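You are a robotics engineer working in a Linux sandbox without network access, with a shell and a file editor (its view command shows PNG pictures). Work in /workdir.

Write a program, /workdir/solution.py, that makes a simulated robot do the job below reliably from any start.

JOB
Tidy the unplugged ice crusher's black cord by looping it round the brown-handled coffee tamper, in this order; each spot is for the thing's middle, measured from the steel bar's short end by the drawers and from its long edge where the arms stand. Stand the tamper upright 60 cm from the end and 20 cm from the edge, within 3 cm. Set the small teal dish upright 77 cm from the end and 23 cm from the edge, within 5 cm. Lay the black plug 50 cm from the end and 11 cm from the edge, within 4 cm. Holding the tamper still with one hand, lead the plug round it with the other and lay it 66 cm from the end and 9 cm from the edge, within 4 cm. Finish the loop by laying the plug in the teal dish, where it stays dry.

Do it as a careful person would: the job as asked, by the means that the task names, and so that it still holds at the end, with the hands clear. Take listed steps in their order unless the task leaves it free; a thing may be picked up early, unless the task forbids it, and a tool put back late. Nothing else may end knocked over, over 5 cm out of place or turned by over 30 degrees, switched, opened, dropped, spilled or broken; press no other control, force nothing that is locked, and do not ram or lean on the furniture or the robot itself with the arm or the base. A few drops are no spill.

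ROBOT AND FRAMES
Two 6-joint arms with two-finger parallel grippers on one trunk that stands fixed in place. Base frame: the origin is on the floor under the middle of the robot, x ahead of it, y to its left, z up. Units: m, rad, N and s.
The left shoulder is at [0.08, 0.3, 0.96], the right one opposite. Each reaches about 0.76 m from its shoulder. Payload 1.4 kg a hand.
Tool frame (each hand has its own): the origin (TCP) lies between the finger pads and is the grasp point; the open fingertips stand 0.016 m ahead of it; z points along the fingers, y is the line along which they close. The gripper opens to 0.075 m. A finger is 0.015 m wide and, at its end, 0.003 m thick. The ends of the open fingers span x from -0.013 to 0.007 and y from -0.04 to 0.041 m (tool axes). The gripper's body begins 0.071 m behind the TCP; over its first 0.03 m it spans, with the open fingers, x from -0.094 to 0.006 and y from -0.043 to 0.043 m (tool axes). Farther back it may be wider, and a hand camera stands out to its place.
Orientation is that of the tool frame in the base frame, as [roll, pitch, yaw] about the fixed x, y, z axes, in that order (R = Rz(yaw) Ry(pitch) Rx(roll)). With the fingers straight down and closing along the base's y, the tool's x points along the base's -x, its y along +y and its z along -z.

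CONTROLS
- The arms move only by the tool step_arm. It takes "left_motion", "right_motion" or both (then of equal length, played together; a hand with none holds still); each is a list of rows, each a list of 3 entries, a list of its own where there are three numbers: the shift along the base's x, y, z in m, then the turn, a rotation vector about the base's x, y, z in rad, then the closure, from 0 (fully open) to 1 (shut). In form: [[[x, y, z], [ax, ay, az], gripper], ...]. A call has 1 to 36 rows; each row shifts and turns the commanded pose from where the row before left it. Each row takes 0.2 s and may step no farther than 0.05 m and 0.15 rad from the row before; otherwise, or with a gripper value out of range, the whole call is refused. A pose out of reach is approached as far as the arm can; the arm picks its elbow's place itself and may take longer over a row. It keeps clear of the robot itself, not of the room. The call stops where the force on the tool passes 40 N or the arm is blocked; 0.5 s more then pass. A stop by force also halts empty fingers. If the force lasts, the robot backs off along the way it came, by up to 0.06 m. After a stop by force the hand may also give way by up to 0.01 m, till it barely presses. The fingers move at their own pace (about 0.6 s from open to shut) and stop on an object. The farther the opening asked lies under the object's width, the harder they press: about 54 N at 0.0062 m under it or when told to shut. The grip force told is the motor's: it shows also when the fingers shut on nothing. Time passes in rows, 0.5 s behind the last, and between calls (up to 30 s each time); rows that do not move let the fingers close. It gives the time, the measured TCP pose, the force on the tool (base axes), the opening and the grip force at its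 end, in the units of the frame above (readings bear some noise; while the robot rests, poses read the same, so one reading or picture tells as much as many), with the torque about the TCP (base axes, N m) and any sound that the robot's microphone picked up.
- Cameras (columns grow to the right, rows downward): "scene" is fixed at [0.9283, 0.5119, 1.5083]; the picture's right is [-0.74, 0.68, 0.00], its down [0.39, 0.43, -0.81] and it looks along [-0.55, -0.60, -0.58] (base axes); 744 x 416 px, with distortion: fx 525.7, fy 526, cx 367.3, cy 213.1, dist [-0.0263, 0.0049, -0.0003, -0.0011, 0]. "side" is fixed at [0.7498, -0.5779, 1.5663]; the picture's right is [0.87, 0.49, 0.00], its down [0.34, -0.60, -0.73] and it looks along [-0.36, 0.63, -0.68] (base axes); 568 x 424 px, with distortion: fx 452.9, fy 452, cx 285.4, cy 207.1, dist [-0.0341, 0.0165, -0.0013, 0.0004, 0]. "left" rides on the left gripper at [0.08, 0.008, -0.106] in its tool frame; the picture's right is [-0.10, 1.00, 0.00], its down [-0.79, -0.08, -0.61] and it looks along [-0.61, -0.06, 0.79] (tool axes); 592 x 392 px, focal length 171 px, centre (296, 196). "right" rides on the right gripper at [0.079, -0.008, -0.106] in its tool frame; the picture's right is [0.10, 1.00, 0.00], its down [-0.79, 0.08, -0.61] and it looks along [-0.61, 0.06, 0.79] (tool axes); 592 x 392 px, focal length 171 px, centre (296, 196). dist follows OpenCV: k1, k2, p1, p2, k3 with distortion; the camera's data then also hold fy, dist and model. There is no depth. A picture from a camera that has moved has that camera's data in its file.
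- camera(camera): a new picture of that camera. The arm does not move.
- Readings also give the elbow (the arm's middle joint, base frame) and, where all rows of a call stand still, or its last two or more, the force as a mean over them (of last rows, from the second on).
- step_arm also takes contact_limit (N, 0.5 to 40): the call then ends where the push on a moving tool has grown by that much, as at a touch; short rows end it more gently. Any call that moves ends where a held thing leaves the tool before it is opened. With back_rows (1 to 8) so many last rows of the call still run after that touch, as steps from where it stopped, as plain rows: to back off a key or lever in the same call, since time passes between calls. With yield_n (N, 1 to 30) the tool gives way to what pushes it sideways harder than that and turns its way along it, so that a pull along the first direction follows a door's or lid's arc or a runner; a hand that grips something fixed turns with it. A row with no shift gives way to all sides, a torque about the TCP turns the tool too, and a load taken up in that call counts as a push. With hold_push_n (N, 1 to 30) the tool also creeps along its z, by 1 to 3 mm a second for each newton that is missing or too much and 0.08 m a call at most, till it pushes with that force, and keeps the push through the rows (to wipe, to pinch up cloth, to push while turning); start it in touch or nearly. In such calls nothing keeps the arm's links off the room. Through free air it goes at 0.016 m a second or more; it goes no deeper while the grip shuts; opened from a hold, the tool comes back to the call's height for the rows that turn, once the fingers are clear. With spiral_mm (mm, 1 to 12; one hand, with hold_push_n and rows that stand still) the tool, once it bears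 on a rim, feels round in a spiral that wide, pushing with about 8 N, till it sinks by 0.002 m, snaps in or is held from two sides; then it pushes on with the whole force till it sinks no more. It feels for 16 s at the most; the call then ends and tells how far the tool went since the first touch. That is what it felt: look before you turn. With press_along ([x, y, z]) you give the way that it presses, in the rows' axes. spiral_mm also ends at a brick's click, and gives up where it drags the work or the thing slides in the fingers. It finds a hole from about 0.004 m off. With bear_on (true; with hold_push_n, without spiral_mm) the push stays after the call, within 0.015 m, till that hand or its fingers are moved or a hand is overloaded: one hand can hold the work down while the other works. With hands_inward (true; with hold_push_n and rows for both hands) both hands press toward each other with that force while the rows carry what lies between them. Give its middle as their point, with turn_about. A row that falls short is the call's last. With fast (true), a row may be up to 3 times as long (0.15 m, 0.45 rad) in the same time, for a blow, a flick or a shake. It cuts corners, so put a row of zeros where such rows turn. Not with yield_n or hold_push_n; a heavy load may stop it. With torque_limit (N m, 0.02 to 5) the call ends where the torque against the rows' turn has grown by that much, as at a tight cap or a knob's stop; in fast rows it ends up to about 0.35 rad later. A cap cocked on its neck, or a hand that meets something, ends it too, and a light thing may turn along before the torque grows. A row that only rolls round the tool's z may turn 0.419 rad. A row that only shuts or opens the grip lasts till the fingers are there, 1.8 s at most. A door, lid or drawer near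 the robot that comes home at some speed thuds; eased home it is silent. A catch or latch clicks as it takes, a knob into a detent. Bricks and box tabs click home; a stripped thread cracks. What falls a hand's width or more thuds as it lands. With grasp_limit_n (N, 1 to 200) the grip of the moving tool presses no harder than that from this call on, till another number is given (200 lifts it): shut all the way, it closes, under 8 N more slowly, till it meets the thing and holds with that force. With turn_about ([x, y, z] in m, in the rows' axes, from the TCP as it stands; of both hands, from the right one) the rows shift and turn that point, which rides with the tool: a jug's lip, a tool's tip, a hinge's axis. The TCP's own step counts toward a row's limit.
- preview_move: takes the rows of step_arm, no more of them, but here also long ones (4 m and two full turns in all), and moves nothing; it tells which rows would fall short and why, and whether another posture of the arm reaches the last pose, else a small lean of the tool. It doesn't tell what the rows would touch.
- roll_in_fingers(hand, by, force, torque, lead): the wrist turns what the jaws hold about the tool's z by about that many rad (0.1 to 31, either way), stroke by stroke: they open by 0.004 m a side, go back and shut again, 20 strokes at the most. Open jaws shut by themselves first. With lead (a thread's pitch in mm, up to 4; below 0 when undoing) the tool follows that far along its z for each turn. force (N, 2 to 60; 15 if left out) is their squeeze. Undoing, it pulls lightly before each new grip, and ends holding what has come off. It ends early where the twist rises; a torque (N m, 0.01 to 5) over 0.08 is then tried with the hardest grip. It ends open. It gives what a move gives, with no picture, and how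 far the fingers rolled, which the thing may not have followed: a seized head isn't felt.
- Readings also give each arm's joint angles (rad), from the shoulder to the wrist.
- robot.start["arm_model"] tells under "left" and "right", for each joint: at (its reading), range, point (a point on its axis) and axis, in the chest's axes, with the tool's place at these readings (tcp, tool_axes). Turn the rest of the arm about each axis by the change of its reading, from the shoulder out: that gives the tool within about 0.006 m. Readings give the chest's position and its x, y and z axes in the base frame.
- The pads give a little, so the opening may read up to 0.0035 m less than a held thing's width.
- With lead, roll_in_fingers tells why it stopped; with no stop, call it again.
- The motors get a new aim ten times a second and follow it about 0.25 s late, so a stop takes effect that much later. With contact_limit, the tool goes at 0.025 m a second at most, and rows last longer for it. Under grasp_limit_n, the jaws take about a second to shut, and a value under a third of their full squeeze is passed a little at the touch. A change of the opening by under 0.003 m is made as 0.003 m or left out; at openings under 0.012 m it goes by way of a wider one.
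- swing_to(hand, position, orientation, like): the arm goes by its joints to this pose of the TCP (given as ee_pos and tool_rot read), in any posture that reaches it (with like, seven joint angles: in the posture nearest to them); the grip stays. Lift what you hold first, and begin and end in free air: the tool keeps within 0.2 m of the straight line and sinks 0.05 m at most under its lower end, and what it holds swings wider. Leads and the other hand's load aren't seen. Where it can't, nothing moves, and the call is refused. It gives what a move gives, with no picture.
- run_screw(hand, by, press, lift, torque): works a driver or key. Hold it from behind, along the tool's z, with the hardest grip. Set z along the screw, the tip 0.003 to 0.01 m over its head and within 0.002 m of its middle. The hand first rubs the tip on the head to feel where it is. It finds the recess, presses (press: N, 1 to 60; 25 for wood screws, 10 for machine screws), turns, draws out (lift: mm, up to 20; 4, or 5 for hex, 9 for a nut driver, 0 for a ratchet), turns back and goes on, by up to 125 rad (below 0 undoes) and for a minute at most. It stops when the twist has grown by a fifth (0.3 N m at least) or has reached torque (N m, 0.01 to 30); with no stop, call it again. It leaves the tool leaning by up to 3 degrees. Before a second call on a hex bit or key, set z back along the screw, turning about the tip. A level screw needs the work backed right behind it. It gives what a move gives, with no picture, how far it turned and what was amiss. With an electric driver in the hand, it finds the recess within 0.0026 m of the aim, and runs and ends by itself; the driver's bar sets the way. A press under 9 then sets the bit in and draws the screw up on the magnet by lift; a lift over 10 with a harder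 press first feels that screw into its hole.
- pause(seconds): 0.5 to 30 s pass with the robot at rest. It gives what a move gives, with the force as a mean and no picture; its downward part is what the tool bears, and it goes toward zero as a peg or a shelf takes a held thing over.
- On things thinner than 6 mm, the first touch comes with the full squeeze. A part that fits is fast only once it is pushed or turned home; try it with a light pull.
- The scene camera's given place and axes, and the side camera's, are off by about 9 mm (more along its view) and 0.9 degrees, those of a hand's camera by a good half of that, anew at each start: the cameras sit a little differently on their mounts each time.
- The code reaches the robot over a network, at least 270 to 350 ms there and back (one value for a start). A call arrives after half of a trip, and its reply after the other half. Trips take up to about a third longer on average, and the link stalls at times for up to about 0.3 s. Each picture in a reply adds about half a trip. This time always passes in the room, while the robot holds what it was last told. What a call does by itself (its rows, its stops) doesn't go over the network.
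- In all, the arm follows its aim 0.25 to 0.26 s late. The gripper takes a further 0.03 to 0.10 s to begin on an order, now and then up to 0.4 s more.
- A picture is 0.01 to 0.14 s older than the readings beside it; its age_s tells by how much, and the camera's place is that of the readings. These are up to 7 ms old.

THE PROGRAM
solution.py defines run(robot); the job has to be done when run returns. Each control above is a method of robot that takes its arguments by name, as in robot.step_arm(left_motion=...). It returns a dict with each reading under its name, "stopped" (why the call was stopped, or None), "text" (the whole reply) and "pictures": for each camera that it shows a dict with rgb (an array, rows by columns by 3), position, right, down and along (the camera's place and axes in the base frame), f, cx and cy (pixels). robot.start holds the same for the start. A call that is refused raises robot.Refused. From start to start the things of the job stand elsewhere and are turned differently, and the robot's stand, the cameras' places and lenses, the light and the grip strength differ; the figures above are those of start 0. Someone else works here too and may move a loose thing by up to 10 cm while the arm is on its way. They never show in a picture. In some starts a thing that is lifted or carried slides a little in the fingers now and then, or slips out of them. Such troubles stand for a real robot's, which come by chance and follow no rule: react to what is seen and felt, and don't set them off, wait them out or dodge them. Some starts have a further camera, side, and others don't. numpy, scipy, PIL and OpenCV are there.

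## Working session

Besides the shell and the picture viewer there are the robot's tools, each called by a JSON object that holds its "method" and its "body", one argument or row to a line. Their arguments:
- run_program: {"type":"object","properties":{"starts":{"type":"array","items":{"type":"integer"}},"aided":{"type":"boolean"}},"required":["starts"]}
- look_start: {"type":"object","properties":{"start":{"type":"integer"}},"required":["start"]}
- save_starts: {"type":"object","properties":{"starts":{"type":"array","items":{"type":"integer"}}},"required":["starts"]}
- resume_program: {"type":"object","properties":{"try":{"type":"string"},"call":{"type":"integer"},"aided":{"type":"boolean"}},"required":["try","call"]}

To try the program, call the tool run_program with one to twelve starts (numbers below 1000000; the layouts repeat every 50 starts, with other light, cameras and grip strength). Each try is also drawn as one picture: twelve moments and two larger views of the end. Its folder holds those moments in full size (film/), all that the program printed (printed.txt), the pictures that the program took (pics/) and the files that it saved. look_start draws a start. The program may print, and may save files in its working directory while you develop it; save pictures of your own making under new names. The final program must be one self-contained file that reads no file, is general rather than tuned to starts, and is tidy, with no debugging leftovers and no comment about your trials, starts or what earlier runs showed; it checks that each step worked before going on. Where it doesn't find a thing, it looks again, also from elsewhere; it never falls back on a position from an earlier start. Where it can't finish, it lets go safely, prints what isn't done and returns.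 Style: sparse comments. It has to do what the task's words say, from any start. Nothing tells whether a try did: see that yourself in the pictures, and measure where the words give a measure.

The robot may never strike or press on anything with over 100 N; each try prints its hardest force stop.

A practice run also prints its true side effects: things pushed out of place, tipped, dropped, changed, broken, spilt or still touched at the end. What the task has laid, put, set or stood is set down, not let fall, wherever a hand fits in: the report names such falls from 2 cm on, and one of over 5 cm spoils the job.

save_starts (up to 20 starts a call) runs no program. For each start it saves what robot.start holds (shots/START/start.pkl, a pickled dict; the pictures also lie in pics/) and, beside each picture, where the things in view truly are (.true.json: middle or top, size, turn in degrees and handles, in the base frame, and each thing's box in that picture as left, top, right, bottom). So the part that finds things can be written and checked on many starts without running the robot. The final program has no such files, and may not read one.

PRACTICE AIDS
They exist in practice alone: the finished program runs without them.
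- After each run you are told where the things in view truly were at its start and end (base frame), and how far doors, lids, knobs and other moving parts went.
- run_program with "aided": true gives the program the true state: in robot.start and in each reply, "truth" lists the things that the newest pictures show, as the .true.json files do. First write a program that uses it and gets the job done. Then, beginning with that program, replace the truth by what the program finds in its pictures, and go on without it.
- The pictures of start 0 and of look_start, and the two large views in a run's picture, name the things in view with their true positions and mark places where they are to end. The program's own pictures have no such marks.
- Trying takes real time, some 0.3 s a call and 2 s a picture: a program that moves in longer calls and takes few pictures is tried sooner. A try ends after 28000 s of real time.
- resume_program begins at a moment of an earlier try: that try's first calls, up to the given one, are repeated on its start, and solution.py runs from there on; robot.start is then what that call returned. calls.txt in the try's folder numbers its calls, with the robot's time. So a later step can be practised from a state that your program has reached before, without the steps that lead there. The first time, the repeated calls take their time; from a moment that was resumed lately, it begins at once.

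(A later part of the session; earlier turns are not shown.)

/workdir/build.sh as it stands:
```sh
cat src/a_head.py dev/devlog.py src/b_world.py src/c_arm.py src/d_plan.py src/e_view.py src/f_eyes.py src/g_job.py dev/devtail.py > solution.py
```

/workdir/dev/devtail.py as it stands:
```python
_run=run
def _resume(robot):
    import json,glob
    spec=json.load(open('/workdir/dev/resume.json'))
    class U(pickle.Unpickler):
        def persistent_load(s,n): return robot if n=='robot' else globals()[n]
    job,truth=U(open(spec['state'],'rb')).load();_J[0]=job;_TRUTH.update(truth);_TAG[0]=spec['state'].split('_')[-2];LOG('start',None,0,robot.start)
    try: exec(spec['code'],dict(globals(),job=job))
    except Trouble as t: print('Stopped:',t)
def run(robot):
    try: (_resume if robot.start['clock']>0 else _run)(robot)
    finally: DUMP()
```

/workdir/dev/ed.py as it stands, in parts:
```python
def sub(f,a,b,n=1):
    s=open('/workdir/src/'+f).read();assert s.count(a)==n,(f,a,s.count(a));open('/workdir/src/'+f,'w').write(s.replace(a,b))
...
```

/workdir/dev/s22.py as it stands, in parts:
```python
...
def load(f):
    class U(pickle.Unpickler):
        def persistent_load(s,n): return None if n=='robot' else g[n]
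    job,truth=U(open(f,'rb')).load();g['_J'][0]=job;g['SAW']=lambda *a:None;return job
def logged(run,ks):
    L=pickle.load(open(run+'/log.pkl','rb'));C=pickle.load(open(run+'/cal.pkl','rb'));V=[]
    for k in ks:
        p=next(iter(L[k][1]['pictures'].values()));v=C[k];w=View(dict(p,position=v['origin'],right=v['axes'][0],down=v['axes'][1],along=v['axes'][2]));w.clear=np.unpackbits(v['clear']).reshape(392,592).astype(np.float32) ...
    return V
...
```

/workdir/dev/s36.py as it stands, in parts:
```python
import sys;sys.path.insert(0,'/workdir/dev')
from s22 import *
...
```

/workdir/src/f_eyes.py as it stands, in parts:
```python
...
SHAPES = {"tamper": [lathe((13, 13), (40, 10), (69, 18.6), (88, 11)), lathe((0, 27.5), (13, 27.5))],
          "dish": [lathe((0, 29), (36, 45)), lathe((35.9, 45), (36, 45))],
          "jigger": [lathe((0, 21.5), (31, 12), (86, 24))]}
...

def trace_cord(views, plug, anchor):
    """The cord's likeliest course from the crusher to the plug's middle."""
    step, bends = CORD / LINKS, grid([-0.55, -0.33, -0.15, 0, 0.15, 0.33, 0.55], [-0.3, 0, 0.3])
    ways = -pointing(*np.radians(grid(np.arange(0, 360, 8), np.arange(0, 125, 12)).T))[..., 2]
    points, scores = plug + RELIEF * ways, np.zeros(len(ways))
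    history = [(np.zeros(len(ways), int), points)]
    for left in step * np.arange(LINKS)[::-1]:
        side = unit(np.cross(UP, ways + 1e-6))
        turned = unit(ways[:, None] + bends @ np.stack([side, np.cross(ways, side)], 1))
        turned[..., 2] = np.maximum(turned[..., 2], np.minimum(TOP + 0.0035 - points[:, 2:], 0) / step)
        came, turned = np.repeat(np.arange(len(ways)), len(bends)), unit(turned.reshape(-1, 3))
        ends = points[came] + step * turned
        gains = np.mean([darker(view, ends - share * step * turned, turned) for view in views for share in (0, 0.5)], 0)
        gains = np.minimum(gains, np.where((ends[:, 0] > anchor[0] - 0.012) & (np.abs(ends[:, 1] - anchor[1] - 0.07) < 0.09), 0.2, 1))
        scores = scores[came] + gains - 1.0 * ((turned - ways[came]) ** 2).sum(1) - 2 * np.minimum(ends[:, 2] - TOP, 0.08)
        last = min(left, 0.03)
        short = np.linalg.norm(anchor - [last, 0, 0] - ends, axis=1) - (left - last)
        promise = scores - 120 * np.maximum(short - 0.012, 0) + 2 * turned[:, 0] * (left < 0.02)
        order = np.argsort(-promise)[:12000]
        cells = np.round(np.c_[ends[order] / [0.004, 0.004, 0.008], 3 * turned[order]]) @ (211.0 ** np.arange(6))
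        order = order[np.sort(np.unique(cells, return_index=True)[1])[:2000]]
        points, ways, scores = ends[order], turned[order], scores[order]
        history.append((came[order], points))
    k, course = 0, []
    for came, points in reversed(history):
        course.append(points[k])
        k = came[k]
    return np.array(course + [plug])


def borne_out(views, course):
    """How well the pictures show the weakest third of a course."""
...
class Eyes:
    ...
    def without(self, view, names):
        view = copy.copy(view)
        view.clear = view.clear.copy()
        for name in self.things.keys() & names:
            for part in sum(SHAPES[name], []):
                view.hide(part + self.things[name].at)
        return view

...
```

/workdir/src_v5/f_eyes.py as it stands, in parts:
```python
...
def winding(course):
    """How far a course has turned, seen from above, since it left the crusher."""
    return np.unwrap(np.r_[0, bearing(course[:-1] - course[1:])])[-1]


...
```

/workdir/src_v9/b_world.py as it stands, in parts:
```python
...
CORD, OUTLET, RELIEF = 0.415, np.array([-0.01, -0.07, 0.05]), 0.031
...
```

View /workdir/view/m.png

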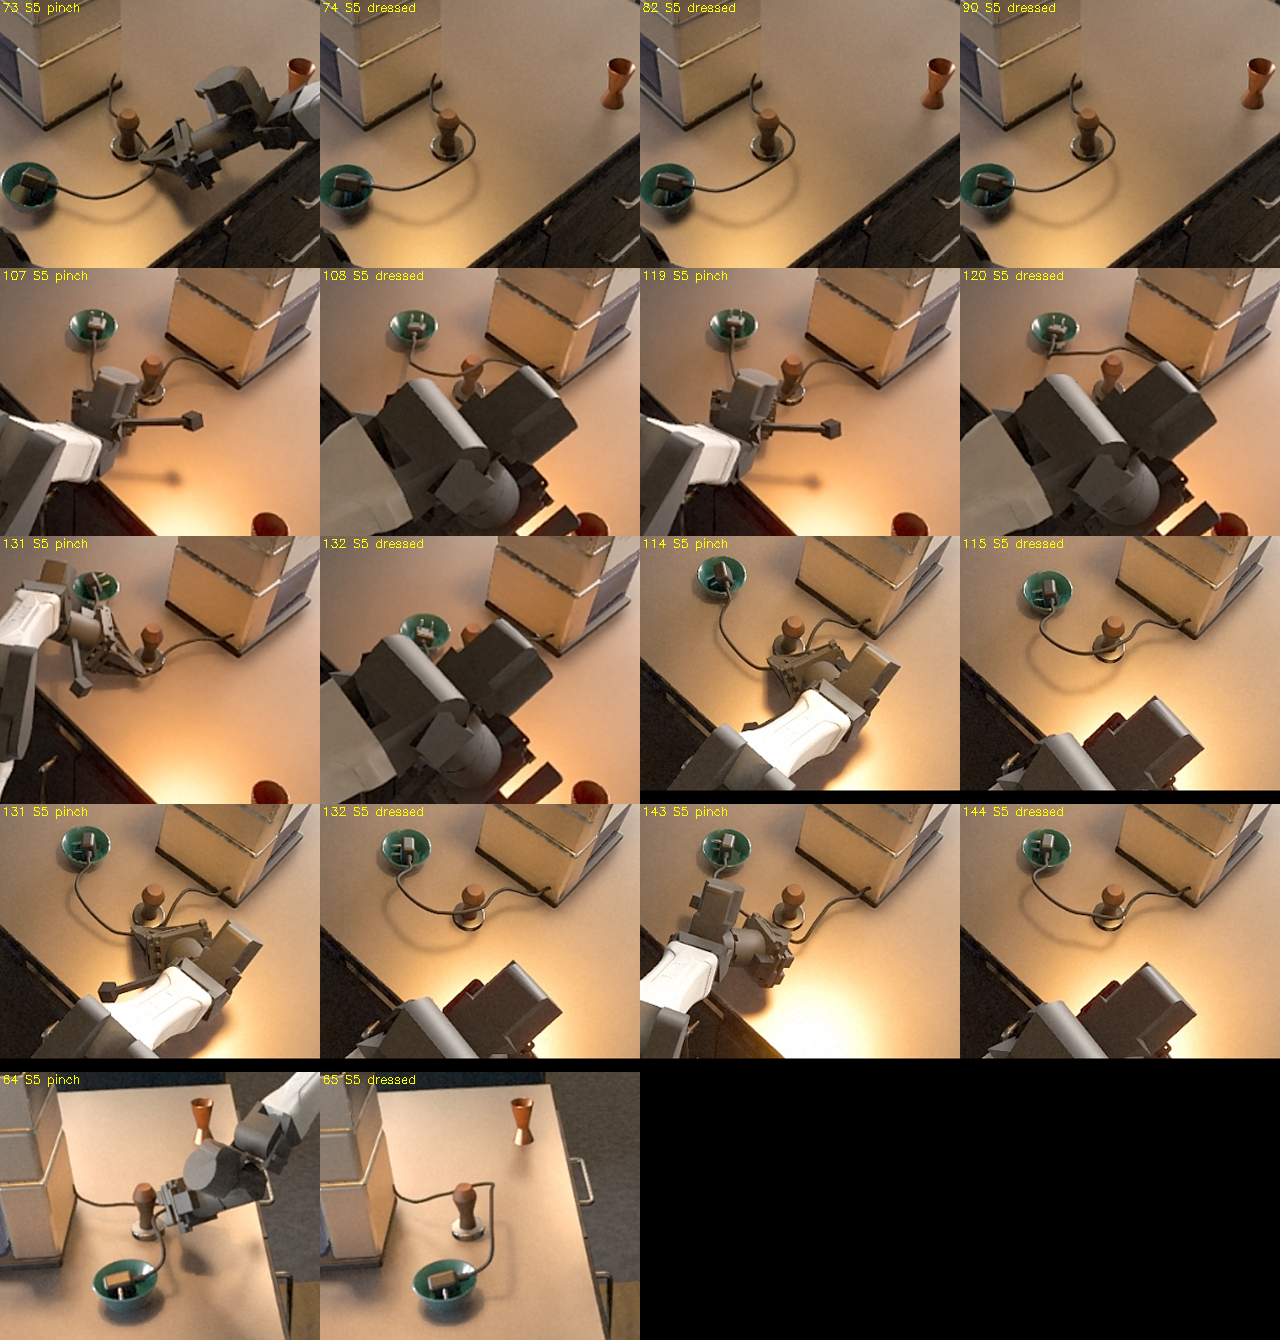

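```bash
cd /workdir; for r in 052_start305 052_start304 052_start312 052_start346 052_start327 052_start255; do paste <(grep "^loop " runs/$r/printed.txt) <(awk '/== S5 call/{f=1} f' runs/$r/notes.txt | grep "^wrap"); done; cat > /tmp/e2.py <<'E'
import sys;sys.path.insert(0,'/workdir/dev')
from ed import *
sub('f_eyes.py','''def trace_cord(views, plug, anchor):
    """The cord's likeliest course from the crusher to the plug's middle."""''','''def trace_cord(views, plug, anchor, sleeve=(0, 0, 0)):
    """The cord's likeliest course from the crusher to the plug's middle, by way of the plug's sleeve if that is given."""''')
sub('f_eyes.py','points, scores = plug + RELIEF * ways, np.zeros(len(ways))','points, scores = plug + RELIEF * ways, 20 * np.minimum(ways @ sleeve, 0.8)')
E
python3 /tmp/e2.py; sh build.sh; cat > dev/s37.py <<'E'
import sys;sys.path.insert(0,'/workdir/dev')
from s22 import *
import glob,time
g['NOTE']=lambda *a:None
for a in sys.argv[1:]:
    run=glob.glob('/workdir/runs/'+a+'*')[0];job=load(sorted(glob.glob(run+'/state_park*'))[0]);C=pickle.load(open(run+'/cal.pkl','rb'));L=pickle.load(open(run+'/log.pkl','rb'));n=0
    for k in sorted(C):
        s=[s for s in C[k]['saw'] if s['course'] is not None and s['name']=='plug']
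        if not s or not (L[k][0]=='start' or L[k][0].startswith('hand')): continue
        s=s[0];ks=[j for j in (k-2,k-1,k) if j in C and (j==k or j==k-1 or any(t['course'] is not None for t in C[k-1]['saw']))]
        V=[job.eyes.without(v,SHAPES) for v in logged(run,ks)]
        t=time.time();r=[]
        for sl in ((0,0,0),-s['axes'][:,1]):
            c=trace_cord(V,s['middle'],job.world.anchor,sl);r+=[round(borne_out(V,c),2),round(np.degrees(winding(c)))]
        print(a[-3:],k,L[k][0],round(s['score'],2),round(np.degrees(s['twist'])),*r,flush=True);n+=1
        if n>=11: break
E
(OMP_NUM_THREADS=1 python3 dev/s37.py 052_start303 052_start327 > /tmp/a.txt &  OMP_NUM_THREADS=1 python3 dev/s37.py 052_start304 052_start346 052_start305 > /tmp/b.txt; wait); cat /tmp/a.txt /tmp/b.txt | paste - - | column -t -s$'\t'
```

```text
loop right 102 123 -114 74	wrap -114.0 0.027
loop left 89 99 248 65	wrap 248.0 0.015
loop left 107 122 -112 74	wrap -112.0 0.011
loop left 75 93 252 64	wrap 252.0 0.032
loop right 101 103 239 73	wrap 239.0 0.015
loop right 87 94 240 71	wrap 240.0 0.007
loop left 90 98 245 71	wrap 245.0 0.036
loop right 11 70 242 63	wrap 242.0 0.001
loop right 110 135 -115 83	wrap -115.0 0.04
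loop right 32 64 245 45	wrap 245.0 0.021
loop right 40 46 246 33	wrap 246.0 0.016
loop right 8 50 244 30	wrap 244.0 0.033bash: column: command not found
```

```bash
cd /workdir; cat /tmp/a.txt /tmp/b.txt | paste - - 
```

```text
303 7 start 0.33 -34 0.63 324 0.63 324	303 8 start 0.31 -36 0.22 468 0.57 324
303 9 start 0.35 -37 0.18 460 0.54 316	303 15 start 0.36 -36 0.31 444 0.61 316
303 16 start 0.42 -28 0.16 476 0.59 316	303 17 start 0.4 -38 0.31 -252 0.48 316
303 18 start 0.39 -38 0.32 -252 0.54 316	303 30 hand0 0.35 -10 0.59 356 0.59 356
303 58 start 0.31 -21 0.59 332 0.59 332	303 65 hand0 0.39 323 0.62 428 0.59 324
303 66 hand0 0.37 324 0.26 428 0.59 316	327 6 start 0.39 -42 0.54 308 0.54 308
327 17 hand0 0.54 255 0.72 252 0.72 252	327 24 hand1 0.43 268 0.76 268 0.76 268
327 31 hand2 0.58 189 0.59 188 0.59 188	327 38 hand3 0.45 -6 0.43 4 0.41 4
304 6 start 0.34 -46 0.25 -52 0.25 -52	304 7 start 0.37 -50 0.17 -52 0.17 -52
304 8 start 0.35 -50 0.16 -60 0.16 -60	304 9 start 0.31 -53 0.28 -36 0.25 -20
304 15 start 0.35 -51 0.35 -284 0.19 -52	304 16 start 0.43 -46 0.18 -268 0.23 -60
304 17 start 0.48 -46 0.29 -268 0.32 -60	304 18 start 0.43 -46 0.32 -204 0.22 340
304 29 hand0 0.37 -111 0.37 -116 0.37 -116	304 30 hand0 0.37 -108 0.46 -108 0.46 -108
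304 40 hand1 0.44 -98 0.33 -100 0.33 -100	346 6 start 0.39 -18 0.57 340 0.57 340
346 22 hand0 0.41 305 0.4 380 0.6 316	346 30 hand1 0.45 251 0.41 364 0.59 244
346 42 hand2 0.35 188 0.71 188 0.71 188	346 49 hand3 0.34 184 0.43 268 0.64 196
346 58 hand4 0.44 176 0.51 -468 0.74 180	346 59 hand4 0.43 176 0.4 204 0.56 172
346 67 hand5 0.46 194 0.41 196 0.76 196	346 75 hand6 0.35 137 0.34 324 0.56 140
346 76 hand6 0.38 136 0.23 -380 0.49 140	346 77 hand6 0.38 137 0.26 332 0.54 140
305 6 start 0.43 -82 0.55 276 0.55 276	305 18 hand0 0.41 242 0.65 236 0.65 236
305 25 hand1 0.43 156 0.53 156 0.53 156	305 35 hand2 0.43 -14 0.58 -132 0.58 -132
305 43 hand3 0.36 -124 0.39 -116 0.39 -116	305 44 hand3 0.37 -123 0.47 -116 0.47 -116
```

```bash
cd /workdir && wc -l src/*.py dev/devlog.py dev/devtail.py && cat src/b_world.py
```

```text
    79 src/a_head.py
   108 src/b_world.py
   120 src/c_arm.py
   439 src/d_plan.py
   163 src/e_view.py
   488 src/f_eyes.py
   608 src/g_job.py
    46 dev/devlog.py
    12 dev/devtail.py
  2063 total

# ---------------------------------------------------------------- what stands on the bar

# Radius and height (the jigger's with a berth); width in the grip, and the opening that lets go.
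SIZES = {"tamper": (0.0275, 0.088, 0.036, OPEN), "dish": (0.045, 0.037, 0.004, 0.035),
         "plug": (0.027, 0.045, 0.036, 0.06), "cord": (0.027, 0.045, 0.005, 0.04), "jigger": (0.04, 0.102, 0, 0)}
CRUSHER = np.array([0.25, 0.19, 0.32])
DISH_FLOOR = 0.007
# The cord's length, where it leaves the crusher's front, and how far from the plug's middle it ends.
CORD, OUTLET, RELIEF = 0.415, np.array([-0.01, -0.07, 0.05]), 0.031
LINKS = 34


def winding(course):
    """How far a course has turned, seen from above, since it left the crusher."""
    return np.unwrap(np.r_[0, bearing(course[:-1] - course[1:])])[-1]


@dataclass
class Thing:
    name: str
    at: np.ndarray
    score: float = 1.0
    middle: np.ndarray = None
    axes: np.ndarray = None
    twist: float = None
    bite: int = None

    def __post_init__(self):
        self.radius, self.height, self.held, self.release = SIZES[self.name]

    @property
    def centre(self):
        return self.at if self.middle is None else self.middle

    @property
    def righting(self):
        """The turn that brings the plug's sleeve down if it points upward, so that the cord stays low."""
        sleeve = -UP if self.bite else -self.axes[:, 1]
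        return 1.4 * max(np.arcsin(sleeve[2]) - 0.2, 0) * unit(np.cross(UP, sleeve))


@dataclass
class World:
    lip: float = 0.3
    end: float = None
    crusher: np.ndarray = None
    things: dict = field(default_factory=dict)
    cord: np.ndarray = None
    straightened: bool = False
    misses: list = field(default_factory=list)

    def spot(self, measures):
        return np.array([self.lip - PROUD + measures[0], self.end + measures[1], TOP])

    def measures(self, at):
        return (at - self.spot((0, 0)))[..., :2]

    @property
    def anchor(self):
        return self.crusher + OUTLET

    def tethered(self, plug, at, spins):
        """The nearest places that the cord lets the plug have after these turns, held by itself or at a bite of the cord."""
        end, length = RELIEF * heading(plug.twist), CORD
        if plug.bite:
            end, length = self.cord[plug.bite] - plug.at, CORD * plug.bite / LINKS
        out = (at + yawed(spins) @ end - self.anchor) * [1, 1, 0]
        bend = np.abs(plug.twist + spins - bearing(-out))
        reach = length - 0.016 - 0.022 * (bend - np.sin(bend)) - 0.02 * np.maximum(bend - 2.6, 0)
        return at - unit(out) * np.maximum(apart(out, 0) - reach, 0)[:, None]

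    def room(self, centres, radii, touching=(), exempt=0):
        """Distance of balls from the things; the first `exempt` balls may touch those named."""
        room = np.full(centres.shape[:-1], 0.1)
        for thing in self.things.values():
            gap = np.hypot(np.maximum(apart(centres, thing.at) - thing.radius, 0),
                           np.maximum(centres[..., 2] - thing.at[2] - thing.height, 0)) - radii
            if thing.name in touching:
                gap[..., :exempt] = 0.1
                gap += 0.01
            room = np.minimum(room, gap)
        return room if self.crusher is None else np.minimum(room, self.off_crusher(centres) - radii)

    def off_crusher(self, points):
        outside = np.abs(points - self.crusher - CRUSHER * [0.5, 0, 0.5]) - CRUSHER / 2
        return np.linalg.norm(np.maximum(outside, 0), axis=-1)

    def free(self, thing, at):
        """Whether a thing can be set down at a place."""
        return at[0] > self.lip + thing.radius and all(
            apart(at, other.at) > thing.radius + other.radius for other in self.things.values() if other.name != thing.name)

    def sweep(self, thing, track, into=()):
        """A cost for carrying a thing's foot along this track."""
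        cost = 0.0
        for other in self.things.values():
            if other.name not in (thing.name, *into):
                gap = apart(track, other.at) - thing.radius - other.radius
                gap = np.maximum(gap, track[:, 2] - other.at[2] - other.height)
                if gap.min() < min(0.004, gap[0] - 0.002, gap[-1] - 0.002):
                    return np.inf
                cost += 6 * (np.maximum(1 - gap / 0.03, 0) ** 2).mean()
        return cost

    def wrapped(self, at):
        """The angle by which the cord goes round a place, on its side toward the short end first."""
        return -wrap(np.diff(bearing(self.cord - at))).sum()
```

```bash
cd /workdir && cat src/g_job.py
```

```text
# ---------------------------------------------------------------- the job

TRAVEL, CARRY, CREEP = 0.035, 0.013, 0.008
# Places for the plug while the cord is made ready, well away from the job's spots.
HANDOVER, REST = (0.06, 0.75), (0.09, 0.58)
# Each thing's spot, how far from it the thing may be seen, and where it is aimed.
SPOTS = {"tamper": (TAMPER_SPOT, 0.018, TAMPER_SPOT), "dish": (DISH_SPOT, 0.034, (0.222, 0.778))}


class Job:
    def __init__(self, robot):
        self.rig = Rig(robot)
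        self.left, self.right = self.arms = [self.rig.arms[side] for side in SIDES]
        self.world = World()
        self.things = self.world.things
        self.plan = Planner(self.world, self.rig.arms)
        self.eyes = Eyes(self.rig, self.plan)
        self.ready, self.done = False, 0
        _J[0] = self  #DEV

    def go(self, arm, p, R):
        for _ in range(3):
            if not self.rig.follow(arm, self.plan.route(arm, p, R), TRAVEL):
                return
        raise Trouble(f"the {arm.side} arm is blocked")

    def home(self, arm):
        pose = arm.outward(0.27, 10 if arm is self.left else -10, 1.1, 28)
        if np.linalg.norm(arm.pose[0] - pose[0]) > 0.04:
            self.go(arm, *pose)

    # ---- looking

    def survey(self):
        self.things.clear()
        self.world.cord = None
        for arm in self.arms:
            p, R = arm.pose
            self.rig.straight(arm, np.r_[p[:2], max(0.97, p[2])], R, TRAVEL, tries=1)
        for reach, swing, z, tilt in ((0.3, 0, 1.11, 30), (0.27, 10, 1.16, 34), (0.28, -8, 1.07, 24)):
            for arm in self.arms:
                self.go(arm, *arm.outward(reach, swing - 10 * (arm is self.left), z, tilt))
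            views = [self.eyes.view(arm) for arm in self.arms]
            p, R = self.right.outward(reach + 0.13, swing - 28, z, tilt + 4)
            self.go(self.right, p, R @ yawed(np.radians(80)))
            missing = self.eyes.survey(views, self.eyes.view(self.right))
            if not missing:
                return
        if missing != "jigger":
            raise Trouble(f"the {missing} was not found")

    def view_of(self, arm, points, far, had=()):
        self.go(arm, *self.eyes.vantage(arm, points, far, had))
        return self.eyes.view(arm)

    def find(self, arm, name):
        """Looks for a thing from where the hand is, then from one vantage after another."""
        views = [self.eyes.view(arm)]
        for far, radius in ((0, 0.06), (0.22, 0.13), (0.24, 0.15), (0.33, 0.2), (0.4, 0.4), (0.45, 0.5)):
            if far:
                views.append(self.view_of(arm, around(self.things[name].at, 0.3 * far, 0.03), far, views))
                if name == "plug" and self.haul_in(arm, views[-2:]):
                    views = [self.eyes.view(arm)]
                    continue
            if self.eyes.update(views[-2:], name, radius):
                return self.things[name]
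        raise Trouble(f"the {name} is not to be seen where it can be taken")

    def inspect(self, arm, *by_way_of):
        """Finds the plug from above and traces the cord if it shows; gives the last view."""
        world, views = self.world, []
        looks = [(0.34, 0)] * (1 if "plug" in self.things else 2) + [(0.32, 0.13), (0.28, 0.2), (0.3, 0.3), (0.42, 0.5)]
        for far, radius in looks:
            plug = self.things.get("plug")
            ends = np.array([plug.at if plug else world.spot((0.12, 0.42)), np.r_[world.anchor[:2] - [0.05, 0], TOP]])
            points = [around(at, 0.08, 0.04) for at in (*np.linspace(*ends, 3), *map(world.spot, by_way_of))]
            points += [] if by_way_of else [around(ends[0] + 0.03 * UP, 0.1, 0.04)]
            views.append(self.view_of(arm, np.vstack(points), far, views))
            if radius and self.eyes.follow_cord(views[-3:], radius):
                break
        if "plug" not in self.things:
            raise Trouble("the plug was not found")
        SEE()  #DEV
        return views[-1]

    def looped(self, at):
        """Whether the cord, as far as it was seen, goes round a place the right way."""
        if self.world.cord is not None: NOTE("wrap", np.degrees(self.world.wrapped(at)).round(), apart(self.world.cord, at).min().round(3))  #DEV
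        return self.world.cord is None or self.world.wrapped(at) > 0

    def review(self, view):
        """Finds tamper and dish in a view, and looks more closely at one that isn't seen on its spot."""
        for name in SPOTS:
            if not self.eyes.update([view], name, 0.04) or self.misplaced(name):
                self.home(self.right)
                self.go(self.left, *self.eyes.vantage(self.left, around(self.things[name].at, 0.1, 0.03), 0.26))
                self.find(self.left, name)

    def check(self, arm):
        """Checks the loop, and puts tamper and dish back if they have left their spots."""
        self.review(self.inspect(arm, (0.2, 0.45), (0.17, 0.66)))
        self.home(self.right)
        if not self.looped(self.things["tamper"].at):
            self.ready, self.done = False, 0
            raise Trouble("the cord does not go round the tamper")
        for name in SPOTS:
            self.stand(name)

    def plug_in_dish(self):
        points, views = np.vstack([around(self.things[name].at, 0.1, 0.04) for name in ("dish", "dish", "tamper")]), []
        for far in (0.3, 0.32, 0.28):
            views.append(self.view_of(self.left, points, far, views))
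            if len(views) == 1:
                self.review(views[0])
            elif self.eyes.on_rim(views[-2:]):
                break
            elif self.eyes.in_dish(views[-2:]):
                return True
        return False

    # ---- handling

    def grip(self, arm, move, force=200):
        """Closes in on a move's first pose; backs off again if the fingers shut on nothing."""
        self.rig.fingers(arm, move.opening)
        self.rig.straight(arm, *backed_off(move.p[0], move.R[0], 0.03), tries=1)
        self.rig.straight(arm, move.p[0], move.R[0])
        self.rig.fingers(arm, 0, force)
        arm.held = move.held
        self.eyes.view(arm)  #DEV
        if not arm.holds:
            print("missed", _TAG[0], arm.width)  #DEV
            self.release(arm, move.opening)
            return False
        move.p = move.p + arm.pose[0] - move.p[0]
        return True

    def take(self, arm, name, planner, force=200):
        """Grips a thing as the planner says, after a close look, and gives the planned move."""
        self.world.misses = []
        for attempt in range(8):
            thing = self.things[name]
            move = planner(thing)
            if move is None and self.world.cord is not None:
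                self.world.cord = None
                move = planner(thing)
            if move is None:
                raise NoMove(f"the {arm.side} hand can't move the {name}")
            NOTE("plan", name, arm.side, move.cost, "tilt", np.degrees(np.arccos(-move.R[0, 2, 2])), "y", move.R[0, :, 1])  #DEV
            self.go(arm, *backed_off(move.p[0], move.R[0]))
            near = arm.pose[0]
            seen = self.find(arm, name)
            shift = seen.centre - thing.centre
            askew = abs((seen.axes[:, 1] - thing.axes[:, 1]) @ move.R[0, :, 1]) if name == "plug" else 0
            if np.linalg.norm(shift) > 0.016 or askew > 0.4 + 0.1 * attempt:
                continue
            move.p[:2] += shift * [1, 1, 0]
            if np.linalg.norm(arm.pose[0] - near) > 0.01:
                self.go(arm, *backed_off(move.p[0], move.R[0]))
            if self.grip(arm, move, force):
                return move
            self.world.misses.append(move.R[0])
            self.find(arm, name)
        raise Trouble(f"the {name} could not be gripped")

    def withdraw(self, arm, rise):
        p, R = arm.pose
        points = np.array([p, backed_off(p, R)[0]]) + rise * UP
        self.rig.follow(arm, (points, np.array([arm.leant(points[0], R) if rise else R, arm.leant(points[1], R)])), CARRY)

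    def release(self, arm, opening, rise=0.0):
        self.rig.fingers(arm, opening)
        self.withdraw(arm, rise)
        self.rig.fingers(arm, OPEN)

    def carry(self, arm, name, path):
        """Tells whether the thing came along to the path's end."""
        stopped = (self.rig.follow(arm, path, CARRY, wary=name == "plug")
                   or self.rig.straight(arm, path[0][-1], path[1][-1], tries=1))
        if stopped: print("carry", stopped[-30:])  #DEV
        return not stopped and arm.holds

    def put(self, arm, name, move, first=0, rise=0.0):
        """Makes the rest of a move, or as much of it as goes, and sets the thing down."""
        last = len(move.p) - 1
        if first == 0:
            self.rig.straight(arm, move.p[1], move.R[1], tries=1)
        if arm.holds and self.carry(arm, name, move.part(first + 1, last - 1)):
            self.rig.straight(arm, move.p[last] - 0.002 * UP, move.R[last], CREEP, tries=2)
            self.leave(arm, name, move, last, rise)
        else:
            self.break_off(arm, name, move)

    def break_off(self, arm, name, move):
        """Ends a move early: what is still held goes back to the last free place on its way."""
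        p, R = arm.pose
        last = (np.linalg.norm(move.p - p, axis=1) + 0.04 * np.linalg.norm(move.R - R, axis=(1, 2))).argmin()
        if arm.width > 0.002:
            back = max(k for k in range(last + 1) if k < 2 or self.world.free(self.things[name], move.track[k]))
            if back < last:
                self.rig.follow(arm, [part[::-1] for part in move.part(back, last - 1)], CARRY)
            last = back
            self.rig.straight(arm, np.r_[arm.pose[0][:2], move.p[last, 2] - move.track[last, 2] + TOP], arm.pose[1], CREEP, tries=2)
        self.leave(arm, name, move, last)

    def leave(self, arm, name, move, index, rise=0.0):
        thing = self.things[name]
        SEE("down")  #DEV
        thing.at = np.r_[(move.track[index] + arm.pose[0] - move.p[index])[:2], TOP]
        if name == "plug":
            thing.twist += move.spins[index]
            self.world.cord = None
        self.release(arm, min(OPEN, arm.width + thing.release - thing.held), rise)

    def move(self, arm, name, planner):
        self.put(arm, name, self.take(arm, name, planner))
        return self.find(arm, name)

    def shift(self, name, goal):
        grasps = tamper_grasps if name == "tamper" else dish_grasps
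        try:
            self.move(self.left, name, lambda thing: self.plan.transfer(self.left, thing, grasps(thing), goal))
        except NoMove:
            self.home(self.left)
            self.move(self.right, name, lambda thing: self.plan.transfer(self.right, thing, grasps(thing), goal))
            self.home(self.right)

    def row(self, plug, place, lift, wish, weight):
        """A point on the plug's way: where, how high, the turn to the cord's wished heading, and the weight of that wish."""
        return np.r_[self.world.spot(place) + lift * UP, np.radians(wish) - plug.twist, weight]

    def leading(self, arm, *ways, floor=0.0, into=()):
        """A planner for the first of these ways that the arm can go."""
        def planner(plug):
            for way in ways:
                rows = [self.row(plug, *point) for point in way + [(way[-1][0], floor, *way[-1][2:])]]
                move = self.plan.lead(arm, plug, np.array([np.r_[plug.at, 0, 0], np.r_[plug.at[:2], rows[0][2], 0, 0]] + rows), into)
                if move:
                    return move
                NOTE("way fails")  #DEV
            return None
        return planner

    def haul_in(self, arm, views):
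        """If the plug hangs over the bar's edge, lifts it back by its cord; tells whether it hung there."""
        world, cord = self.world, self.eyes.overhanging(views)
        if cord is None:
            return False
        bite = int(np.argmax(cord[:, 0] < world.lip + 0.05))
        at = np.r_[cord[bite, :2] + 0.07 * unit(cord[bite + 1] - cord[bite])[:2], TOP]
        tail = Thing("cord", at, middle=cord[bite], twist=winding(cord[:bite + 1]), bite=bite)
        along = np.clip(world.measures(at)[1], 0.55, 0.68)
        world.cord, world.misses, self.things["plug"] = cord, [], Thing("plug", at, twist=tail.twist)
        move = self.leading(arm, *([((depth, along), 0.14, -60, 0.3)] for depth in (0.13, 0.09)), floor=0.03)(tail)
        print("haul", arm.side, move and move.cost)  #DEV
        if move:
            move.p[0, 2] -= 0.007
            self.go(arm, *backed_off(move.p[0], move.R[0]))
            if self.grip(arm, move):
                self.put(arm, "plug", move)
        world.cord = None
        return True

    # ---- making the cord ready

    def park_tamper(self):
        world, tamper = self.world, self.things["tamper"]
        places = world.spot((0, 0)) + grid(np.arange(0.08, 0.3, 0.02), np.arange(0.8, 1.1, 0.02), [0])
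        cost = (apart(places, tamper.at) + 0.5 * apart(places, world.spot(TAMPER_SPOT))
                + 5 * np.maximum(0.13 - apart(places, self.things["dish"].at), 0)
                + 5 * np.maximum(0.19 - apart(places, world.spot(HANDOVER)), 0)
                + 5 * np.maximum(0.26 - apart(places, world.spot(TAMPER_SPOT)), 0)
                + 3 * np.maximum(apart(places, self.left.base) - 0.6, 0))
        for _ in range(4):
            if apart(self.things["tamper"].at, places[cost.argmin()]) > 0.04:
                self.shift("tamper", places[cost.argmin()])
        self.home(self.left)

    def drawing(self, arm, plug):
        """Plans how to pinch the cord short of the plug and draw the plug out by it."""
        cord, moves = self.world.cord, []
        for bite in range(LINKS - 4, 10, -3) if cord is not None else ():
            tail = replace(plug, name="cord", twist=winding(cord[:bite + 1]), bite=bite)
            wish = np.clip(0, *np.degrees(tail.twist) + [-150, 60])
            move = self.leading(arm, [((0.07, 0.52), 0.02, wish, 0.3)], [((0.12, 0.48), 0.02, wish, 0.3)])(tail)
            if move:
                move.cost += 30 + 0.6 * (LINKS - bite)
                move.p[0, 2] -= 0.007 * (cord[bite, 2] < TOP + 0.012)
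                NOTE("bite", bite, move.cost)  #DEV
                moves.append(move)
        return cheapest(moves)

    def unwinding(self, arm):
        """A planner that pulls the cord out, turns the plug against its curl and lays it between the arms."""
        def planner(plug):
            twist, (depth, along) = np.degrees(plug.twist), self.world.measures(plug.at)
            most, wish = (max(twist - 230, -60), max(twist - 170, 0 if twist > 40 else -30)) if twist > -30 else (max(twist, -30),) * 2
            if along > 0.58:
                ways = [[(-0.08, 0.66 if arm is self.left else 0.58)] * 2, [(-0.06, 0.7)] * 2]
            elif twist > 40:
                start = [(0.14, 0.41)] * int(depth > 0.2 and twist > 200)
                ways = [start + [(0.02, 0.47), (-0.1, 0.52), (-0.1, 0.56)], start + [(0.03, 0.52), (-0.07, 0.62), (-0.08, 0.68)]]
            else:
                ways = [[(0.04, 0.6)]]
            ways = [[(place, 0.025, most, 0.3) for place in way] + [(HANDOVER, 0.022, wish, 0.8)] for way in ways]
            return cheapest([self.leading(arm, *ways)(plug), self.drawing(arm, plug)])
        return planner

    def stretching(self, plug):
        """Plans how the left hand pulls the cord out and gives it back, while the right one's fingertips press a bight into it."""
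        anchor, rest, best = self.world.anchor, [(REST, 0.015, -60, 0.6)], (0.012, None)
        for direction in np.radians([163, 156, 149]):
            way = [(self.world.measures(anchor + (CORD + RELIEF) * heading(direction)), 0.02, -45, 1), ((0.13, 0.61), 0.02, -70, 0.6)]
            move = self.leading(self.left, way + [((0.16, 0.57), 0.02, -70, 0.2)] + rest, way + rest,
                                [way[0], ((0.08, 0.6), 0.02, -70, 0.6)] + rest)(plug)
            if move is None:
                continue
            taut, bent = move.marks[2:4]
            index = np.r_[taut, taut, taut:bent + 1, bent]
            ends = (move.track + RELIEF * heading(plug.twist + move.spins))[index]
            span, near, far = apart(ends, anchor), 0.21, np.linspace(0.19, 0.18, len(index))
            angle = np.arccos(np.clip((near ** 2 + span ** 2 - far ** 2) / (2 * near * span), -1, 1))
            tips = anchor + near * heading(bearing(ends - anchor) + angle)
            tips[:2] = anchor + near * heading(bearing(ends[0] - anchor) - 0.35)
            tips[-1] += 0.05 * unit(unit(anchor - tips[-1]) + unit(ends[-1] - tips[-1]))
            tips[:, 2] = TOP + 0.07 * (np.arange(len(tips)) == 0)
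            gap, move.poke = self.plan.poke(self.right, tips, (move.p[index], move.R[index]))
            if gap > 0.022:
                return move
            best = max(best, (gap, move), key=lambda option: option[0])
        return best[1]

    def hand_over(self):
        for attempt in range(7):
            plug = self.things["plug"]
            unwound = abs(np.degrees(plug.twist) + 30) < 110 + 12 * attempt
            if unwound and self.world.measures(plug.at)[1] > 0.56 and self.stretching(plug):
                return
            TAG(f"hand{attempt}")  #DEV
            moves = {arm: self.unwinding(arm)(plug) for arm in (self.right, self.left)[:1 + (attempt > 0)]}
            arm = min(moves, key=lambda arm: moves[arm].cost if moves[arm] else np.inf)
            with suppress(NoMove):
                self.move(arm, "plug", self.unwinding(arm))
            self.inspect(arm)
            self.home(arm)
        raise Trouble("the cord could not be unwound")

    def press_bight(self, move):
        """Sets the right hand's shut fingertips on the bar beyond the taut cord, and draws them across as the left gives way."""
        left, right, rig = self.left, self.right, self.rig
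        p, R = move.poke
        aim = p[1] - 0.014 * UP
        rig.straight(right, p[1] + 0.025 * UP, R[1], tries=1)
        rig.straight(right, aim, R[1], CREEP, tries=1)
        NOTE("over", right.pose[0][2] - aim[2])  #DEV
        rig.straight(right, right.pose[0] + max(right.pose[0][2] - aim[2] - 0.007, 0) * UP, R[1], CREEP, tries=1)
        p[:, 2] += right.pose[0][2] - p[1, 2]
        stopped = rig.together({right: (p[2:-1], R[2:-1]), left: move.part(*move.marks[2:4])}, 0.011)
        NOTE("lag", right.pose[0] - p[-2], left.pose[0] - move.p[move.marks[3]], stopped)  #DEV
        SEE("push")  #DEV
        loose = right.pose[0] + p[-1] - p[-2] + 0.012 * UP
        rig.straight(right, loose, right.leant(loose + 0.04 * UP, R[-1], 0.012), within=0.025, tries=2)
        self.withdraw(right, 0.04)

    def bend_cord(self):
        left, right, rig = self.left, self.right, self.rig
        move = self.take(left, "plug", self.stretching)
        reached = move.marks[2]
        move.p[reached] += 0.015 * unit((move.track[reached] - self.world.anchor) * [1, 1, 0])
        if not self.carry(left, "plug", move.part(1, reached)):
            self.break_off(left, "plug", move)
            return
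        SEE("taut")  #DEV
        self.world.straightened = True
        plug = self.things.pop("plug")
        try:
            rig.fingers(right, 0, 10)
            with suppress(Trouble):
                self.go(right, *(poses[0] for poses in move.poke))
                self.press_bight(move)
                reached = move.marks[3]
            self.home(right)
            rig.fingers(right, OPEN)
        finally:
            self.things["plug"] = plug
            self.put(left, "plug", move, reached)

    def match_arms(self, by_left, by_right):
        """Takes up the difference between the two hands' sightings of one thing."""
        offset = (by_left - by_right) * [0.4, 0.7, 0]
        NOTE("offset", offset)  #DEV
        if apart(by_left, by_right) < 0.022:
            self.left.offset += offset
            for name in SPOTS:
                self.things[name].at = self.things[name].at - offset

    def make_bight(self):
        """Lays the cord so that it passes the tamper's spot on the side toward the short end."""
        world, spot = self.world, self.world.spot(TAMPER_SPOT)
        for _ in range(5):
            self.hand_over()
            TAG("bend")  #DEV
            try:
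                self.bend_cord()
            except NoMove:
                self.home(self.left)
                continue
            seen = self.find(self.left, "plug").at
            self.home(self.left)
            self.inspect(self.right, (0.2, 0.4))
            self.home(self.right)
            if world.cord is None:
                if apart(seen, world.spot(REST)) < 0.05:
                    return
            elif self.looped(spot) and apart(world.cord, spot).min() > 0.04:
                return self.match_arms(seen, self.things["plug"].at)
        raise Trouble("the cord could not be laid round the tamper's spot")

    # ---- the steps

    def misplaced(self, name):
        return apart(self.things[name].at, self.world.spot(SPOTS[name][0])) > SPOTS[name][1]

    def stand(self, name):
        for _ in range(5):
            if not self.misplaced(name):
                return
            self.shift(name, self.world.spot(SPOTS[name][2]))
        raise Trouble(f"the {name} is not on its spot")

    def miss(self, spot):
        return self.world.measures(self.things["plug"].at) - spot

    def lay_at(self, spot, aim, ways):
        """Lays the plug with the right hand, and again while it isn't seen on the spot."""
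        with suppress(NoMove):
            for attempt in range(4):
                self.move(self.right, "plug", self.leading(self.right, *ways(aim)))
                miss = self.miss(spot)
                SEE()  #DEV
                if np.linalg.norm(miss) < 0.024 + 0.003 * attempt:
                    return
                aim = aim - np.clip(0.5 * miss, -0.02, 0.02) * (np.linalg.norm(miss) < 0.07)

    def lay_first(self):
        def ways(aim):
            return [[(over, 0.015, -50, 0.05), (aim, 0.012, -50, 0.3)] for over in ((0.225, 0.435), (0.2, 0.44), (0.16, 0.46))]
        self.home(self.left)
        self.lay_at(FIRST_SPOT, np.array([0.115, 0.495]), ways)
        if np.linalg.norm(self.miss(FIRST_SPOT)) > 0.033:
            raise Trouble("the plug could not be laid on its first spot")
        self.check(self.right)

    def hold_tamper(self, aims):
        """Takes hold of the tamper; gives the first aim for the plug at which both hands have room."""
        chosen = None

        def planner(tamper):
            nonlocal chosen
            if self.misplaced("tamper"):
                return None
            holds = [(self.plan.hold(self.left, tamper, self.right, self.row(self.things["plug"], aim, 0, -65, 1.5)), aim, rank)
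                     for rank, aim in enumerate(aims)]
            hold, chosen, _ = min((h for h in holds if h[0]), key=lambda h: h[0].cost + 1.2 * h[2], default=(None,) * 3)
            return hold

        for _ in range(3):
            self.stand("tamper")
            try:
                self.take(self.left, "tamper", planner, 20)
                return np.array(chosen)
            except NoMove:
                continue
        raise Trouble("the tamper could not be held")

    def lead_round(self):
        def ways(aim):
            start = [((0.085, 0.58), 0.012, -60, 0.1)] * int(self.world.measures(self.things["plug"].at)[1] < 0.56)
            return [start + detour + [(aim, 0.012, -65, 0.5)] for detour in ([(aim + (-0.05, 0.01), 0.012, -60, 0.1)], [])]
        aims = np.array([(0.078, 0.664), (0.07, 0.653), (0.072, 0.64)])
        for _ in range(3):
            aim = self.hold_tamper(aims)
            NOTE("aim", aim)  #DEV
            self.lay_at(SECOND_SPOT, aim, ways)
            self.home(self.right)
            self.release(self.left, OPEN)
            self.check(self.left)
            miss = self.miss(SECOND_SPOT)
            if np.linalg.norm(miss) < 0.032:
                return
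            aims -= np.clip(0.5 * miss, -0.015, 0.015) * (np.linalg.norm(miss) < 0.07)
            self.lay_first()
        raise Trouble("the plug could not be laid on its second spot")

    def loop_is_low(self):
        """Traces the finished loop; tells whether it lies round the tamper below its top, as far as it shows."""
        world, tamper = self.world, self.things["tamper"]
        points = np.vstack([around(tamper.at + (0.03, along, 0.05), 0.08, 0.04) for along in (-0.06, 0, 0.11)])
        for arm in (self.right, self.left):
            views = []
            self.home(self.left if arm is self.right else self.right)
            for far in (0.3, 0.28, 0.32):
                views.append(self.view_of(arm, points, far, views))
            if self.eyes.follow_loop(views):
                gaps = apart(world.cord, tamper.at)
                height = world.cord[gaps < gaps.min() + 0.03, 2].mean() - TOP
                print("loop", arm.side, round(1000 * height), round(1000 * (world.cord[:, 2].max() - TOP)), round(np.degrees(world.wrapped(tamper.at))), _TRUTH and round(1000 * (_TRUTH["ice crusher cord"]["centre"][2] - TOP)))  #DEV
                return self.looped(tamper.at) and height < 0.8 * tamper.height
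        return True

    def dress(self):
        """Pinches the cord's middle, lifts it over the tamper if need be, and lays it by the tamper's waist."""
        cord, tamper, moves = self.world.cord, self.things["tamper"], []
        for arm in self.arms:
            self.home(arm)
        for shift in range(-3, 5):
            bite, side = LINKS // 2 + shift, np.radians(192 - 13 * shift)
            at, place = cord[bite], tamper.at + 0.055 * heading(side)
            spin = wrap(side - np.pi / 2 - bearing(cord[bite + 1] - cord[bite - 1]))
            top = max(at[2], TOP + (0.04 if self.world.wrapped(tamper.at) > 0 else tamper.height + 0.025))
            way = np.array([[*at, 0, 0], [*at[:2], top, 0, 0]] + [[*place[:2], z, spin, 0.3] for z in (top, TOP + 0.04, TOP + 0.034)])
            for arm in self.arms:
                move = self.plan.lead(arm, Thing("cord", at, middle=at, twist=0.0, bite=bite), way)
                if move:
                    moves.append((move.cost + 2 * abs(shift + 0.5), arm, move))
                    NOTE("dress", arm.side, bite, move.cost, moves[-1][0])  #DEV
        if moves:
            _, arm, move = min(moves, key=lambda option: option[0])
            self.go(arm, *backed_off(move.p[0], move.R[0]))
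            if self.grip(arm, move):
                self.carry(arm, "plug", move.part(1, len(move.p)))
                SEE("pinch")  #DEV
                self.release(arm, move.opening)
            self.home(arm)
            SEE("dressed")  #DEV

    def lay_in_dish(self):
        def planner(plug):
            way = [((0.15, 0.75), 0.045, -90, 0.2), (self.world.measures(self.things["dish"].at), 0.045, -115, 1.5)]
            return self.leading(self.left, way, way[1:], floor=DISH_FLOOR + 0.008, into=("dish",))(plug)
        for _ in range(5):
            if "plug" in self.things:
                self.put(self.left, "plug", self.take(self.left, "plug", planner), rise=0.025)
            inside = self.plug_in_dish()
            SEE()  #DEV
            if inside:
                self.things.pop("plug", None)
            else:
                self.inspect(self.left)
            if inside and not any(map(self.misplaced, SPOTS)):
                return
            for name in SPOTS:
                self.stand(name)
        raise Trouble("the plug is not in the dish")

    def finish_loop(self):
        for attempt in range(4):
            if attempt:
                self.dress()
            self.lay_in_dish()
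            if self.loop_is_low():
                return
        print("Not done: the plug lies in the dish, but the cord does not stay low round the tamper")

    def attempt(self, arm):
        """Looks at everything afresh, and goes on from the first step that isn't done."""
        steps = [lambda: self.stand("tamper"), lambda: self.stand("dish"), self.lay_first, self.lead_round, self.finish_loop]
        last_seen = [self.world.measures(self.things["plug"].at)] if "plug" in self.things else []
        self.survey()
        if self.done < 4:
            TAG("start")  #DEV
            self.inspect(arm, *last_seen)
        for arm in self.arms:
            self.home(arm)
        if not self.ready:
            TAG("park")  #DEV
            self.park_tamper()
            self.make_bight()
            self.ready = True
        for step in steps[self.done:]:
            TAG(("tamper", "dish", "S3", "S4", "S5")[self.done])  #DEV
            step()
            self.done += 1

    def stand_clear(self):
        for arm in self.arms:
            if arm.closure > 0:
                self.release(arm, OPEN)
        for arm in self.arms:
            self.home(arm)


STEPS = ("stand the tamper", "set the dish", "lay the plug on its first spot", "lead it round the tamper", "lay it in the dish")


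def run(robot):
    job = Job(robot)
    for arm in (job.right, job.left, job.right):
        for part in (lambda: job.attempt(arm), job.stand_clear):
            try:
                part()
            except (Trouble, robot.Refused) as trouble:
                print("Stopped:", trouble)
        if job.done == len(STEPS):
            return
    print("Not done:", "; ".join(STEPS[job.done:]))
```

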